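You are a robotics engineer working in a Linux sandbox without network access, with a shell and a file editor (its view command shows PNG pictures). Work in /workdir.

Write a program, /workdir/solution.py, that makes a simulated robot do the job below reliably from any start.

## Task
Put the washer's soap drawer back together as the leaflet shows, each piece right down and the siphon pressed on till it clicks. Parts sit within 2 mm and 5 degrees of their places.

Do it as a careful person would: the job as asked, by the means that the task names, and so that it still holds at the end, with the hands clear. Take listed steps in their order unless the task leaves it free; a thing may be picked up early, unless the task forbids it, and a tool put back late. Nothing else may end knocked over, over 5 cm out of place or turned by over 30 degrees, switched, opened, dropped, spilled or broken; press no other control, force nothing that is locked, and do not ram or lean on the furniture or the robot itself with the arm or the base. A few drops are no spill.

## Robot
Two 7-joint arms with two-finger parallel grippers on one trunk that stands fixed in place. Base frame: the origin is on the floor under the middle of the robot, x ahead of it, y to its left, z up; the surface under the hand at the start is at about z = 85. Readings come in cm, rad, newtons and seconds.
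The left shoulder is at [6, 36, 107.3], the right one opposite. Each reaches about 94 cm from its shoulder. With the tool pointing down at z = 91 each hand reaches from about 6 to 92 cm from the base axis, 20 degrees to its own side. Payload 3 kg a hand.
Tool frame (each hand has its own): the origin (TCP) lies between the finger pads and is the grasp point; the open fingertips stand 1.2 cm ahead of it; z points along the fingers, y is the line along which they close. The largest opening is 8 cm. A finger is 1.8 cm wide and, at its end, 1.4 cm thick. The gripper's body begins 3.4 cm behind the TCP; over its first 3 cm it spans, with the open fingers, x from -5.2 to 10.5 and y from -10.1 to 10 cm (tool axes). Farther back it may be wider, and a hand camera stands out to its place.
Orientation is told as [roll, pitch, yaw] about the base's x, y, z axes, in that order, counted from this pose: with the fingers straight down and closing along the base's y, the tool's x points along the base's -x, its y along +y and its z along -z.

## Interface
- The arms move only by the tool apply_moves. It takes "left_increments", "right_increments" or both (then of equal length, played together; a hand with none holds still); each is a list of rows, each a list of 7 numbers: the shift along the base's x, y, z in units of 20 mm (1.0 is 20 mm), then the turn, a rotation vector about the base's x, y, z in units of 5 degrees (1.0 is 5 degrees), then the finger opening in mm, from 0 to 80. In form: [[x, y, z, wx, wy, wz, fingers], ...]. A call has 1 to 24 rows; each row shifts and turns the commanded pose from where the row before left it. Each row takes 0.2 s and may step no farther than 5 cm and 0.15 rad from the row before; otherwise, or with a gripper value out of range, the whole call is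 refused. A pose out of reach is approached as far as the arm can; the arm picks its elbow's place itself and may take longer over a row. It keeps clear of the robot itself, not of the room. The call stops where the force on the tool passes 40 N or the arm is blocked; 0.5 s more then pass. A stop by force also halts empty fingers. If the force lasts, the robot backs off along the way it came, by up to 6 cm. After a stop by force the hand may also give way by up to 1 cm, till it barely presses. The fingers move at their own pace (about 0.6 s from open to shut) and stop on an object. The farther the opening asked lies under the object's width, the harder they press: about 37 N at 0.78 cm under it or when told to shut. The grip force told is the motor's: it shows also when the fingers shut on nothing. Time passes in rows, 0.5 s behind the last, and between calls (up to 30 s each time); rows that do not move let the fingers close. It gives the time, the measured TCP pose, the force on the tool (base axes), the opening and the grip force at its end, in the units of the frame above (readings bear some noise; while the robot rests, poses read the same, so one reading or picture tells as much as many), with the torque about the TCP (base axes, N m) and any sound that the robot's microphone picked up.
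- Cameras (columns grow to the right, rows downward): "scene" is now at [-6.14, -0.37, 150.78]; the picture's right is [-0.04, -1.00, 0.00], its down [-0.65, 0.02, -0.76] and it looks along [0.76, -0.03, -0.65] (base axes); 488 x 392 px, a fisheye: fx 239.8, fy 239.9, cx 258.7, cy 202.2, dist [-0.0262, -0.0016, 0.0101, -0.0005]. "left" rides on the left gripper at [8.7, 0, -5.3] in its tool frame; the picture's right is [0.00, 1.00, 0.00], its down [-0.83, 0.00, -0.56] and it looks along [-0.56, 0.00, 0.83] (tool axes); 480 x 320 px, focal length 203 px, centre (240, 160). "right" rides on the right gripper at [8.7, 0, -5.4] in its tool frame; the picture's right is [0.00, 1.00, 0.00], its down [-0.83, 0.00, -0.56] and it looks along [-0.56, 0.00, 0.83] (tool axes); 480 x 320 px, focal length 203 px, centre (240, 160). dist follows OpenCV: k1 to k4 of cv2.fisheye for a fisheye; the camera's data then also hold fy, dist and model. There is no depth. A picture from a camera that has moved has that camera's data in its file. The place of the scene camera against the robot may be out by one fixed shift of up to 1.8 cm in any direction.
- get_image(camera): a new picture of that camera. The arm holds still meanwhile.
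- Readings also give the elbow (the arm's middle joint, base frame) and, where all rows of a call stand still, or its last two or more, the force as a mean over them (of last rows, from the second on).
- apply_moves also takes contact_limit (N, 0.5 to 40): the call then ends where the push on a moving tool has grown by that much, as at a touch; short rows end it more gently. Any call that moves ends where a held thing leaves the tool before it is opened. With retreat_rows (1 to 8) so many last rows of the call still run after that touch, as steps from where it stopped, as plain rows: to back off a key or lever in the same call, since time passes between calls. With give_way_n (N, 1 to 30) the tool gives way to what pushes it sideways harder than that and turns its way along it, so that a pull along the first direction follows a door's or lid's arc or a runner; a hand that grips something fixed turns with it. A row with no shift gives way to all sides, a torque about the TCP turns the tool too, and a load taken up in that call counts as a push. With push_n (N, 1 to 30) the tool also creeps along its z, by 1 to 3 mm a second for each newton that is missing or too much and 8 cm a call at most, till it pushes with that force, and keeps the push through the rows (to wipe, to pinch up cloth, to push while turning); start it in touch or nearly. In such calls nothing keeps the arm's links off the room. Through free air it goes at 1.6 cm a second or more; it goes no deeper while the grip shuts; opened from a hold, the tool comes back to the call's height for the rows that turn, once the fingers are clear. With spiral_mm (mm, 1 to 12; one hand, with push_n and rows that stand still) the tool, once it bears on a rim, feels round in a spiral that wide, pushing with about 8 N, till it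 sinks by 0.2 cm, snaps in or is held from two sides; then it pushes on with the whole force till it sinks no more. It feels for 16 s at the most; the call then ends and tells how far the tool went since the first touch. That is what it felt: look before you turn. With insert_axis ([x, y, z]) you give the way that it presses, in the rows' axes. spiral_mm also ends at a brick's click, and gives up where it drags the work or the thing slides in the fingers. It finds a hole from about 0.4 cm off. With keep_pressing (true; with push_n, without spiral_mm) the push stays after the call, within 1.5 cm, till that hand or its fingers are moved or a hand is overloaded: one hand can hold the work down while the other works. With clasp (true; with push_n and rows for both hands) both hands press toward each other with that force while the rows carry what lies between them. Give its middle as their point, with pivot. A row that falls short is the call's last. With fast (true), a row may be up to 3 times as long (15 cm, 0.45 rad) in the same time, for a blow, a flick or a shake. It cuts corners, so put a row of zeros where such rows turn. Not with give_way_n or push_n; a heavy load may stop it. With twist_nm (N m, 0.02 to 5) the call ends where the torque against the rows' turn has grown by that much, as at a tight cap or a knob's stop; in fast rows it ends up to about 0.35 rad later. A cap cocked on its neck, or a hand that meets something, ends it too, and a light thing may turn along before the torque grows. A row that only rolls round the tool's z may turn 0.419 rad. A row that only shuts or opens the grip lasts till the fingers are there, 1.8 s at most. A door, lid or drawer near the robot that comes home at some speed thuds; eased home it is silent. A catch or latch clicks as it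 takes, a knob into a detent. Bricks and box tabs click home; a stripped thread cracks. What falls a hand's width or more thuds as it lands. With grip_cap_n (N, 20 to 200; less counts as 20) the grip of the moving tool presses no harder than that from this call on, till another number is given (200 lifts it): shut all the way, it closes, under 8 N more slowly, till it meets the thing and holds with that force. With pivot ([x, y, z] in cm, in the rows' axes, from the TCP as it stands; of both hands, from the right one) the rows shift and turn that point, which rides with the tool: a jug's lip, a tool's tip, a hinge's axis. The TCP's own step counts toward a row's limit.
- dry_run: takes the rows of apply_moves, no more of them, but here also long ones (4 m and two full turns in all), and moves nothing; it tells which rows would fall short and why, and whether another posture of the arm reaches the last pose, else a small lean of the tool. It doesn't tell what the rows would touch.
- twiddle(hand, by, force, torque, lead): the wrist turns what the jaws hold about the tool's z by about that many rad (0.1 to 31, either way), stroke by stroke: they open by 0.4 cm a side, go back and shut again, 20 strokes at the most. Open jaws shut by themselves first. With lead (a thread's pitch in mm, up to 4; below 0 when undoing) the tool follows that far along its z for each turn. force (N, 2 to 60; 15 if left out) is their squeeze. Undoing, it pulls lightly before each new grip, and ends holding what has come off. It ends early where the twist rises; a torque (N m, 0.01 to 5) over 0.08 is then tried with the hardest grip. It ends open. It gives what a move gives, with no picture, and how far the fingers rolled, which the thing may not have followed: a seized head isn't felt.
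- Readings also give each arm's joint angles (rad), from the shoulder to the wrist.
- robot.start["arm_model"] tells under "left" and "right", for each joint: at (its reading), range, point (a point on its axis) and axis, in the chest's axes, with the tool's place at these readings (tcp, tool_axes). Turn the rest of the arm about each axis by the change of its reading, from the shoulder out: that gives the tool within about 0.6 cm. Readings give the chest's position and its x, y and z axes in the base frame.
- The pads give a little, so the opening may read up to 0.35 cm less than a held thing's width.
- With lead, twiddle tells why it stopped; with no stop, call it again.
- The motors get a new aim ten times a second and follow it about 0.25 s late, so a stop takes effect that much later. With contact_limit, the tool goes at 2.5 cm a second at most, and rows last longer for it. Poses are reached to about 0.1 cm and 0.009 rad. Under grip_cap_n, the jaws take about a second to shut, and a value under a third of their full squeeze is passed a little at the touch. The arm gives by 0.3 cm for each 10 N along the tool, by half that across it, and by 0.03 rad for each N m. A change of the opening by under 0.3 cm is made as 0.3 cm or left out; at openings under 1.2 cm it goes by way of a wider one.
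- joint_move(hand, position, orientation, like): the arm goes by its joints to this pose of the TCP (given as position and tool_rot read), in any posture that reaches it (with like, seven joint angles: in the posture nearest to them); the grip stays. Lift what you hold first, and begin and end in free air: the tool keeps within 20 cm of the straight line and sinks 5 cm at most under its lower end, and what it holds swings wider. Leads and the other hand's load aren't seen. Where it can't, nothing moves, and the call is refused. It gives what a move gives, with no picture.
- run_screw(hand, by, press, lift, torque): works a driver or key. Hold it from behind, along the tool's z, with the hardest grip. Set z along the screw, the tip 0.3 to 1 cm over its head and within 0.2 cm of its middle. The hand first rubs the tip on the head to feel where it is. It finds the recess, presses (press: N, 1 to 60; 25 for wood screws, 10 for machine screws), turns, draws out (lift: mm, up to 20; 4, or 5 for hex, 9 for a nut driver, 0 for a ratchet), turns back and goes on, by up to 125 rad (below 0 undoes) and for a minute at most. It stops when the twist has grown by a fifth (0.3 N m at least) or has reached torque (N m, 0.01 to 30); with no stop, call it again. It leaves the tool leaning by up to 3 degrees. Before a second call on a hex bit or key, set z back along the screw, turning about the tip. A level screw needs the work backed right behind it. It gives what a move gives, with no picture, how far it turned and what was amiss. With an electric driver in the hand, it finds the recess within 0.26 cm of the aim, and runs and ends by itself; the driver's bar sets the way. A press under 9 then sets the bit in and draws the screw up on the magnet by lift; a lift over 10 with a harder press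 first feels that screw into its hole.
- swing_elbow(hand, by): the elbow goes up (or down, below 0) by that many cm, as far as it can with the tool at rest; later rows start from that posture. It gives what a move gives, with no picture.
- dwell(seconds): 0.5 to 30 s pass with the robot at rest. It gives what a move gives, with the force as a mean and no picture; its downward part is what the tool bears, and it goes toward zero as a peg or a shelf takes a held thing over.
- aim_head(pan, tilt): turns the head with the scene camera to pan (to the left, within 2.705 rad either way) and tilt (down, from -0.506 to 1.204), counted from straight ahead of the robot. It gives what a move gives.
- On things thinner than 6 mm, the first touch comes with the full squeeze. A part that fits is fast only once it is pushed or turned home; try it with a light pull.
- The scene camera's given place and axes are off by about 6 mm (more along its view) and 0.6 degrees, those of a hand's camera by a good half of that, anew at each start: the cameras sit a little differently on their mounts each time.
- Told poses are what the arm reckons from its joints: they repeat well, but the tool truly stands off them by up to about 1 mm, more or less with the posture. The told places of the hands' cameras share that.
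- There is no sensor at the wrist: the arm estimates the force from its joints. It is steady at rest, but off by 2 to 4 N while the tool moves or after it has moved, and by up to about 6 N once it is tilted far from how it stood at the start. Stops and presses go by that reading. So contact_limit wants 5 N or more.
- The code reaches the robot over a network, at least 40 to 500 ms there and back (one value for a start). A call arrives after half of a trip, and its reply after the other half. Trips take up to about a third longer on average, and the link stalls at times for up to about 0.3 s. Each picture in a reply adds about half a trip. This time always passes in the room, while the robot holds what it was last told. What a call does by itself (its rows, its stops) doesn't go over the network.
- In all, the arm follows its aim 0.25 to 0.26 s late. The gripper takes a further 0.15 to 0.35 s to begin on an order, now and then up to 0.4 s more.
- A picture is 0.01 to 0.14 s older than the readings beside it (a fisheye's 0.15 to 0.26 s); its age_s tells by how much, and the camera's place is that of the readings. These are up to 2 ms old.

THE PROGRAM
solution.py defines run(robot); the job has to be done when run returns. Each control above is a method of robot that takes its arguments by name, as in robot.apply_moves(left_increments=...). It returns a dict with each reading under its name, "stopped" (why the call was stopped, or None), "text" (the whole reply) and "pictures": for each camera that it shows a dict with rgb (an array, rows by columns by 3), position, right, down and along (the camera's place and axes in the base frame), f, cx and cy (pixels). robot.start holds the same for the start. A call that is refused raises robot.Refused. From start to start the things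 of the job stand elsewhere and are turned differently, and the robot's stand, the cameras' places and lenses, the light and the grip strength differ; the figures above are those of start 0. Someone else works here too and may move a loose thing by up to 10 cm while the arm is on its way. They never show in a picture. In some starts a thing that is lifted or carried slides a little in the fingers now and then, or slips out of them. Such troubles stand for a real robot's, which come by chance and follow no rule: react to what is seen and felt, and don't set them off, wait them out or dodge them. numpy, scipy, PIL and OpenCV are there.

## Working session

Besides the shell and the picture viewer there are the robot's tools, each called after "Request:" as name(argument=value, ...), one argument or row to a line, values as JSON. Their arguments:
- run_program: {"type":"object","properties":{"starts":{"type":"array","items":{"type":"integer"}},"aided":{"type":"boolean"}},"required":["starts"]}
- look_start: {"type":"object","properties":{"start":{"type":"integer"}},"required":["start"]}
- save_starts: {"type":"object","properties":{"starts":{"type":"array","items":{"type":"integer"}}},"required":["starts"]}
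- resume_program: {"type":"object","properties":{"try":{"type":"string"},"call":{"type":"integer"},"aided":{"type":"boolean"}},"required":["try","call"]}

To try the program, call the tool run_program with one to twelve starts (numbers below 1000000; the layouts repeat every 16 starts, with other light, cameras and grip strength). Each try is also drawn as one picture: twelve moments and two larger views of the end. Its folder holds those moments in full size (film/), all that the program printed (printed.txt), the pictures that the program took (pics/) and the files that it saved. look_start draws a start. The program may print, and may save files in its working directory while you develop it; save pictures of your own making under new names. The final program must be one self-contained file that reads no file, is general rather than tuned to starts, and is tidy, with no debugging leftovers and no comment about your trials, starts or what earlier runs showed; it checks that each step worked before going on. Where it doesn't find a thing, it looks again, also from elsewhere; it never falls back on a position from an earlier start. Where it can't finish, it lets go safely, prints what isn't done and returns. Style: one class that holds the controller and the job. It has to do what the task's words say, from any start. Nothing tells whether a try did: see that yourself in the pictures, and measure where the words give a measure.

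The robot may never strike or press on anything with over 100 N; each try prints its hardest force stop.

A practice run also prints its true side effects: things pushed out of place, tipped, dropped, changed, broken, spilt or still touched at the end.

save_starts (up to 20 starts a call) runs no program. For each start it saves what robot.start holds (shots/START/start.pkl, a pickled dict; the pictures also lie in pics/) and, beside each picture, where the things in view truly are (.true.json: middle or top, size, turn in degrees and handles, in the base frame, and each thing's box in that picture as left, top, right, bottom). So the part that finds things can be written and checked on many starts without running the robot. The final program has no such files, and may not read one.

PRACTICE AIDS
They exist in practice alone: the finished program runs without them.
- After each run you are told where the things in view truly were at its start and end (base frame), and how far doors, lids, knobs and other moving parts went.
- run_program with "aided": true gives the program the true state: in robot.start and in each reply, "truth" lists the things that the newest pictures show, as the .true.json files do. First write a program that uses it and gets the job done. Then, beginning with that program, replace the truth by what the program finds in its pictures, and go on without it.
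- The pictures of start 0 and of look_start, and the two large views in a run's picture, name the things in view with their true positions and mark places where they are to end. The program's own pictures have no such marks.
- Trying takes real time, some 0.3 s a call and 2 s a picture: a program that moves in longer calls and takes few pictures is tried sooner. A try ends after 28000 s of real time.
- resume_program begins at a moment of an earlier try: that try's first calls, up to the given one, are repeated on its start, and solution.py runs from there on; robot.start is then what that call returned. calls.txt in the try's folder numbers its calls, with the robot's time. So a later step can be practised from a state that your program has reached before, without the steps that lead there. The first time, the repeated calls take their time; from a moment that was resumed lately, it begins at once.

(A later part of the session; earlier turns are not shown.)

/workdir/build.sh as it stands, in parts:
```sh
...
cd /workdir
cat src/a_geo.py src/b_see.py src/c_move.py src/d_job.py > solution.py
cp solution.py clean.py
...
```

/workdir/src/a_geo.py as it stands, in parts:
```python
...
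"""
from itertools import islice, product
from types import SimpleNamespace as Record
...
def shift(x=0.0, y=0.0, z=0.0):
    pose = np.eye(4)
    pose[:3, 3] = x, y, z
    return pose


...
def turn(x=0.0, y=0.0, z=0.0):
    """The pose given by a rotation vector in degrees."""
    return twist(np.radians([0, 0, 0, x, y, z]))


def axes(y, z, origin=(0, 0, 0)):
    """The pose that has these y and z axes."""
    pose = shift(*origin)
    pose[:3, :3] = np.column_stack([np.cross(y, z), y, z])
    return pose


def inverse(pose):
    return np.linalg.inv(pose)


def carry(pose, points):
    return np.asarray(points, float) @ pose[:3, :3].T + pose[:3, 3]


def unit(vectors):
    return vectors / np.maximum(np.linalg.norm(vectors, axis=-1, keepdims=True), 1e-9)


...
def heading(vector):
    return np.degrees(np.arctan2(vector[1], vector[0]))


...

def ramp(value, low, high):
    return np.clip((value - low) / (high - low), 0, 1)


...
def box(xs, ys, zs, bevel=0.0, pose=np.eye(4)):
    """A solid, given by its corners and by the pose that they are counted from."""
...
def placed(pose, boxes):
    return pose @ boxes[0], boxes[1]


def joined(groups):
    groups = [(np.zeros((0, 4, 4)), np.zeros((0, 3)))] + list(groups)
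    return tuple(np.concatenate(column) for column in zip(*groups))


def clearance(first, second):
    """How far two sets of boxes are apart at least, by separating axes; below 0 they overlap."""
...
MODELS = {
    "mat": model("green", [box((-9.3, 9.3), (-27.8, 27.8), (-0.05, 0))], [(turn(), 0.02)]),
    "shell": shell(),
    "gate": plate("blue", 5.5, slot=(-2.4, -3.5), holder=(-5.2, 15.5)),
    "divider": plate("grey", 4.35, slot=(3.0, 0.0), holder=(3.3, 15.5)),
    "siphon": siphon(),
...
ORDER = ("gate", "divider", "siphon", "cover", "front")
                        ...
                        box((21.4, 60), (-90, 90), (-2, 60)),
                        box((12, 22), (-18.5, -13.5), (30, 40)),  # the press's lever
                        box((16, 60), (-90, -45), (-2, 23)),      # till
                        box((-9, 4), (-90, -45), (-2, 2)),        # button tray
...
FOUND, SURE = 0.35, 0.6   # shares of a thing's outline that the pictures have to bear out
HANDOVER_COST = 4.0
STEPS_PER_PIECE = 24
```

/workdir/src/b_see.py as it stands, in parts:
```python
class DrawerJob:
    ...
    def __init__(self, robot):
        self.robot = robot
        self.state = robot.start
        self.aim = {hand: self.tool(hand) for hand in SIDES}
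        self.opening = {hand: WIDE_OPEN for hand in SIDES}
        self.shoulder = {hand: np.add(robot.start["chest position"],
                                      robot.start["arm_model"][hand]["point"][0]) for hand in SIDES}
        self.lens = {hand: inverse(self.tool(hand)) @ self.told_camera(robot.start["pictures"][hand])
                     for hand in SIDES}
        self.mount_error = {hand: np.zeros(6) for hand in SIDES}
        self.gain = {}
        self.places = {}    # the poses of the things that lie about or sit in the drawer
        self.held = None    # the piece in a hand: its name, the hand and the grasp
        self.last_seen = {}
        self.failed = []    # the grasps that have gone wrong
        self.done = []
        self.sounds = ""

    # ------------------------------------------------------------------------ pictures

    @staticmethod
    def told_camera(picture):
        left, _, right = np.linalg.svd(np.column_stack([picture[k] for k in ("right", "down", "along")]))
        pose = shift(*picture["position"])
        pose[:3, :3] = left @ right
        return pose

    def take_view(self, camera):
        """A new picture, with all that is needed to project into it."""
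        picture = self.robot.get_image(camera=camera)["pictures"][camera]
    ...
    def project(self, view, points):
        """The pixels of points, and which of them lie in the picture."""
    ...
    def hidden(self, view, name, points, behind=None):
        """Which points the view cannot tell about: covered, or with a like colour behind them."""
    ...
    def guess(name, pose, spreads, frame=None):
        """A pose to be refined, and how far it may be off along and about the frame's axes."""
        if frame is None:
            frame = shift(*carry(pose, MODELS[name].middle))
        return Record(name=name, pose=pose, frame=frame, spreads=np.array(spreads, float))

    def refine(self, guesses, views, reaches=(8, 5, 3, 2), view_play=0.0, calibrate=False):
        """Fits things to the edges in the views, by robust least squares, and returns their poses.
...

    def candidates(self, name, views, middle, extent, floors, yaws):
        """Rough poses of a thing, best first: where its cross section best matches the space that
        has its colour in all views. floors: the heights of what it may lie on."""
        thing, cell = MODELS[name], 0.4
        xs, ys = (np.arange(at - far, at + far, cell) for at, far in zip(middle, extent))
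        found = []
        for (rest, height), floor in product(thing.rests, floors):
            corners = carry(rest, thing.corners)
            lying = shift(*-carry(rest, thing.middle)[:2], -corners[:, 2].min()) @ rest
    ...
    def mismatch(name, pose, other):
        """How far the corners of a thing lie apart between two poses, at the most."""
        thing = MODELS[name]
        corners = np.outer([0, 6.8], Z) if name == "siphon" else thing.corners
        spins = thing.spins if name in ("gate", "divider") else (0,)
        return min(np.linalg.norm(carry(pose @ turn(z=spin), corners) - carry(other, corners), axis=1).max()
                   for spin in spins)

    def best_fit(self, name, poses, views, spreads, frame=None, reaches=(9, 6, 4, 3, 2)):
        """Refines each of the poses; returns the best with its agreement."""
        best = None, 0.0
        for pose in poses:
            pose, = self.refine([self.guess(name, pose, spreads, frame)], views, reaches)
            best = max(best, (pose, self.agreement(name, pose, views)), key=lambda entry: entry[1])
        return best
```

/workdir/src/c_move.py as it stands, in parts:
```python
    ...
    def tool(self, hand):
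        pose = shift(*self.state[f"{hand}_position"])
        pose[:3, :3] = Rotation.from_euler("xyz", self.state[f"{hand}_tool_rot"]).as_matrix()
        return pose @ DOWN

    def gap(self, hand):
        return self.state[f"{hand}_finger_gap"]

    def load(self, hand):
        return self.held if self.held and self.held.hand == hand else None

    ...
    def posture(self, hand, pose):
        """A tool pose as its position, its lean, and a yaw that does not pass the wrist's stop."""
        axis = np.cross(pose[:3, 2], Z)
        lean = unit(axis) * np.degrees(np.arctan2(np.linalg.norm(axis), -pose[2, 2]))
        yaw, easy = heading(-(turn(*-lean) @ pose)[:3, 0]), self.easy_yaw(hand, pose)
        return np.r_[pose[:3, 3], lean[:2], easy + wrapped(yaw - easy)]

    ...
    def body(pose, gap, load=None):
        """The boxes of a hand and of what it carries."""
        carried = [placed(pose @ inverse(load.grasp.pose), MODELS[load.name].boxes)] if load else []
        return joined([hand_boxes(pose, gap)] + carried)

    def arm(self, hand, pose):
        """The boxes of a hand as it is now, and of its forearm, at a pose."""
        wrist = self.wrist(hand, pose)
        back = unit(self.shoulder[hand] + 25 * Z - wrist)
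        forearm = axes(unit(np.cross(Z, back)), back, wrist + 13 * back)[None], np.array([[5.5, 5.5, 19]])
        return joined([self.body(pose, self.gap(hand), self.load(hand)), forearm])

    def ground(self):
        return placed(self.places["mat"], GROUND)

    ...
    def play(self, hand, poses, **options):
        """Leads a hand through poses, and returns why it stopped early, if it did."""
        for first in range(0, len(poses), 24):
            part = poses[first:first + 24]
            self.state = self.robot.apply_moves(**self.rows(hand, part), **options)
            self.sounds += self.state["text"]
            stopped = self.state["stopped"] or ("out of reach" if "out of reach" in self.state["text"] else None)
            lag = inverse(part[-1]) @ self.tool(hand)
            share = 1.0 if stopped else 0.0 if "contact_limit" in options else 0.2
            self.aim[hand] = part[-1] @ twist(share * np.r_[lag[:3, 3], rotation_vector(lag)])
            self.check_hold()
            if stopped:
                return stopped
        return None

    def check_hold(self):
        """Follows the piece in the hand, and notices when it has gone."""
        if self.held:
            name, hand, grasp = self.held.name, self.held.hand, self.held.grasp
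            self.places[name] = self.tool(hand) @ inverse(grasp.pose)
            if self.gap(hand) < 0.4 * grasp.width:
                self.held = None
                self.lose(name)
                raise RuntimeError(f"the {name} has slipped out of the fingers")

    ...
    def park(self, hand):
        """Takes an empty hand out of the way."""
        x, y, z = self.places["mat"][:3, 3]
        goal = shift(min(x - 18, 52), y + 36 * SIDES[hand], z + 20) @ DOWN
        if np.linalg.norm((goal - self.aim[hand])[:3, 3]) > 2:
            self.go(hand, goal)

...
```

```bash
cd /workdir && python3 - <<'E'
import re
def sub(path, old, new, count=1):
    s=open(path).read()
    assert s.count(old)>=1, (path, old[:60])
    open(path,'w').write(s.replace(old,new,count))
A,B,C,D='src/a_geo.py','src/b_see.py','src/c_move.py','src/d_job.py'
sub(A,"from itertools import islice, product","from itertools import chain, islice, product")
sub(A,'''def ramp(value''','''def levelled(pose, height):
    """The pose of a thing that stands flat at this height."""
    return shift(*pose[:2, 3], height) @ turn(z=heading(pose[:3, 0]))


def half_turned(pose, middle):
    """The pose turned by 180 degrees about the vertical through a point of its own."""
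    centre = shift(*carry(pose, middle))
    return centre @ turn(z=180) @ inverse(centre) @ pose


def backed_off(tool, distance):
    """A tool pose raised as nearly straight up as a thing between the fingers allows."""
    return shift(*distance * unit(Z - tool[2, 1] * tool[:3, 1])) @ tool


def ramp(value''')
sub(A,'''                        box((12, 22), (-18.5, -13.5), (30, 40)),  # the press's lever
''','''                        box((-2, 29), (-2.2, 2.2), (-2.2, 2.2),   # the press's lever
                            pose=shift(13, -16, 36.4) @ turn(y=39)),
''')
sub(A,'''HANDOVER_COST = 4.0
''','''HANDOVER_COST = 4.0
NUDGES = ((0, 0), (0, 0), (0, 0.13), (0, -0.13), (0.16, 0), (-0.16, 0))  # tried in turn where a piece catches
''')
sub(B,'''        self.held = None    # the piece in a hand: its name, the hand and the grasp
''','''        self.held = None    # the piece in a hand: its name, the hand, the grasp and the mishaps since
''')
sub(B,'''        self.done = []
        self.sounds = ""
''','''        self.doubted = []   # the pieces that a picture has missed in passing
        self.reserve = 1.0  # how much of the usual margin the plans keep
        self.clicked = False
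        self.done = []
''')
# candidates: best few for each way of lying
s=open(B).read()
a=s.index('    def candidates'); b=s.index('    @staticmethod\n    def mismatch')
s=s[:a]+'''    def space(self, name, views, spots):
        """How well each spot has a thing's colour in all views that show it; 0 where none does."""
        filled, seen = np.ones(len(spots)), np.zeros(len(spots), bool)
        for view in views:
            pixels, shown = self.project(view, spots)
            shown[shown] = ~self.hidden(view, name, spots[shown], spots[shown])
            column, row = pixels[shown].round().astype(int).T
            filled[shown] = np.minimum(filled[shown], view.match[MODELS[name].colour][row, column])
            seen |= shown
        return np.float32((filled - 0.4) * seen)

    @staticmethod
    def template(name, pose, height, cell):
        """A filter that answers to a thing's cross section with free space round it."""
        thing = MODELS[name]
        size = int(np.linalg.norm(carry(pose, thing.corners)[:, :2], axis=1).max() / cell) + 5
        inner = np.zeros((2 * size + 1,) * 2, np.uint8)
        for frame, half in zip(*placed(pose, thing.boxes)):
            ends = carry(frame, np.array(list(product((-1, 1), repeat=3))) * half)
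            if name == "shell" or ends[:, 2].min() - 0.3 < height < ends[:, 2].max() + 0.3:
                cv2.fillConvexPoly(inner, cv2.convexHull(np.int32((ends[:, 1::-1] / cell + size) * 16)), 1, shift=4)
        outer = cv2.dilate(inner, np.ones((7, 7))) - inner
        return np.float32(inner / inner.sum() - outer / outer.sum())

    def candidates(self, name, views, middle, extent, floors, yaws, count):
        """Rough poses of a thing: so many for each way that it can lie on each of the floors."""
        thing, cell, poses = MODELS[name], 0.4, []
        xs, ys = (np.arange(at - far, at + far, cell) for at, far in zip(middle, extent))
        for (rest, height), floor in product(thing.rests, floors):
            lying = shift(*-carry(rest, thing.middle)[:2], -carry(rest, thing.corners)[:, 2].min()) @ rest
            spots = np.stack(np.meshgrid(xs, ys, [floor + height], indexing="ij"), -1).reshape(-1, 3)
            space, found, distinct = self.space(name, views, spots).reshape(len(xs), len(ys)), [], []
            for yaw in yaws:
                score = cv2.filter2D(space, -1, self.template(name, turn(z=yaw) @ lying, height, cell),
                                     borderType=cv2.BORDER_CONSTANT)
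                for _ in range(2):
                    i, j = np.unravel_index(score.argmax(), score.shape)
                    found.append((score[i, j], shift(xs[i], ys[j], floor) @ turn(z=yaw) @ lying))
                    score[max(i - 8, 0):i + 9, max(j - 8, 0):j + 9] = -1
            for score, pose in sorted(found, key=lambda entry: -entry[0]):
                if score > 0.2 and len(distinct) < count and all(
                        min(self.mismatch(name, pose, alike) for alike in (other, half_turned(other, thing.middle))) > 2
                        for other in distinct):
                    distinct.append(pose)
            poses += distinct
        return poses

'''+s[b:]
a=s.index('    def best_fit')
s=s[:a]+'''    def best_fit(self, name, poses, views, spreads, frame=None, reaches=(9, 6, 4, 3, 2)):
        """Refines each of the poses; returns the best with its agreement, less for one sunk in the table."""
        best = None, 0.0
        for pose in poses:
            pose, = self.refine([self.guess(name, pose, spreads, frame)], views, reaches)
            agreement = self.agreement(name, pose, views)
            if name in ORDER:
                agreement -= 0.3 * max(-clearance(placed(pose, MODELS[name].boxes), self.ground()) - 0.25, 0)
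            best = max(best, (pose, agreement), key=lambda entry: entry[1])
        return best
'''
open(B,'w').write(s)

sub(C,'''    def arm(self, hand, pose):
        """The boxes of a hand as it is now, and of its forearm, at a pose."""
        wrist = self.wrist(hand, pose)
        back = unit(self.shoulder[hand] + 25 * Z - wrist)
        forearm = axes(unit(np.cross(Z, back)), back, wrist + 13 * back)[None], np.array([[5.5, 5.5, 19]])
        return joined([self.body(pose, self.gap(hand), self.load(hand)), forearm])
''','''    def forearm(self, hand, pose):
        wrist = self.wrist(hand, pose)
        back = unit(self.shoulder[hand] + 25 * Z - wrist)
        return axes(unit(np.cross(Z, back)), back, wrist + 13 * back)[None], np.array([[5.5, 5.5, 19]])

    def arm(self, hand, pose):
        """The boxes of a hand as it is now, and of its forearm, at a pose."""
        return joined([self.body(pose, self.gap(hand), self.load(hand)), self.forearm(hand, pose)])
''')
sub(C,'''            self.sounds += self.state["text"]
''','''            self.clicked |= "snap" in self.state["text"]
''')
sub(C,'''            if self.gap(hand) < 0.4 * grasp.width:
''','''            if self.gap(hand) < 0.4 * grasp.width or "left the tool" in self.state["text"]:
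''')
sub(C,'''        if np.linalg.norm((goal - self.aim[hand])[:3, 3]) > 2:
''','''        if np.linalg.norm(self.posture(hand, goal) - self.posture(hand, self.aim[hand])) > 4:
''')
E
grep -n "left the tool" -r runs/011_*/dev.txt | cut -c1-260
```

```text
runs/011_start12/dev.txt:22:   #64 left [65.38, 8.76, 98.49] F[0.4, 0.2, -0.6] gap 0.0 stopped in row 5 (left hand): the held thing left the tool; the commanded pose is now the measured one
runs/011_start2/dev.txt:119:   #317 right [50.59, -1.27, 98.22] F[-2.2, -0.1, 1.5] gap 4.03 stopped in row 3 (right hand): the held thing left the tool; the commanded pose is now the measured one
runs/011_start2/dev.txt:120:cover: the right hand was stopped: stopped in row 3 (right hand): the held thing left the tool; the commanded pose is now the measured one
```

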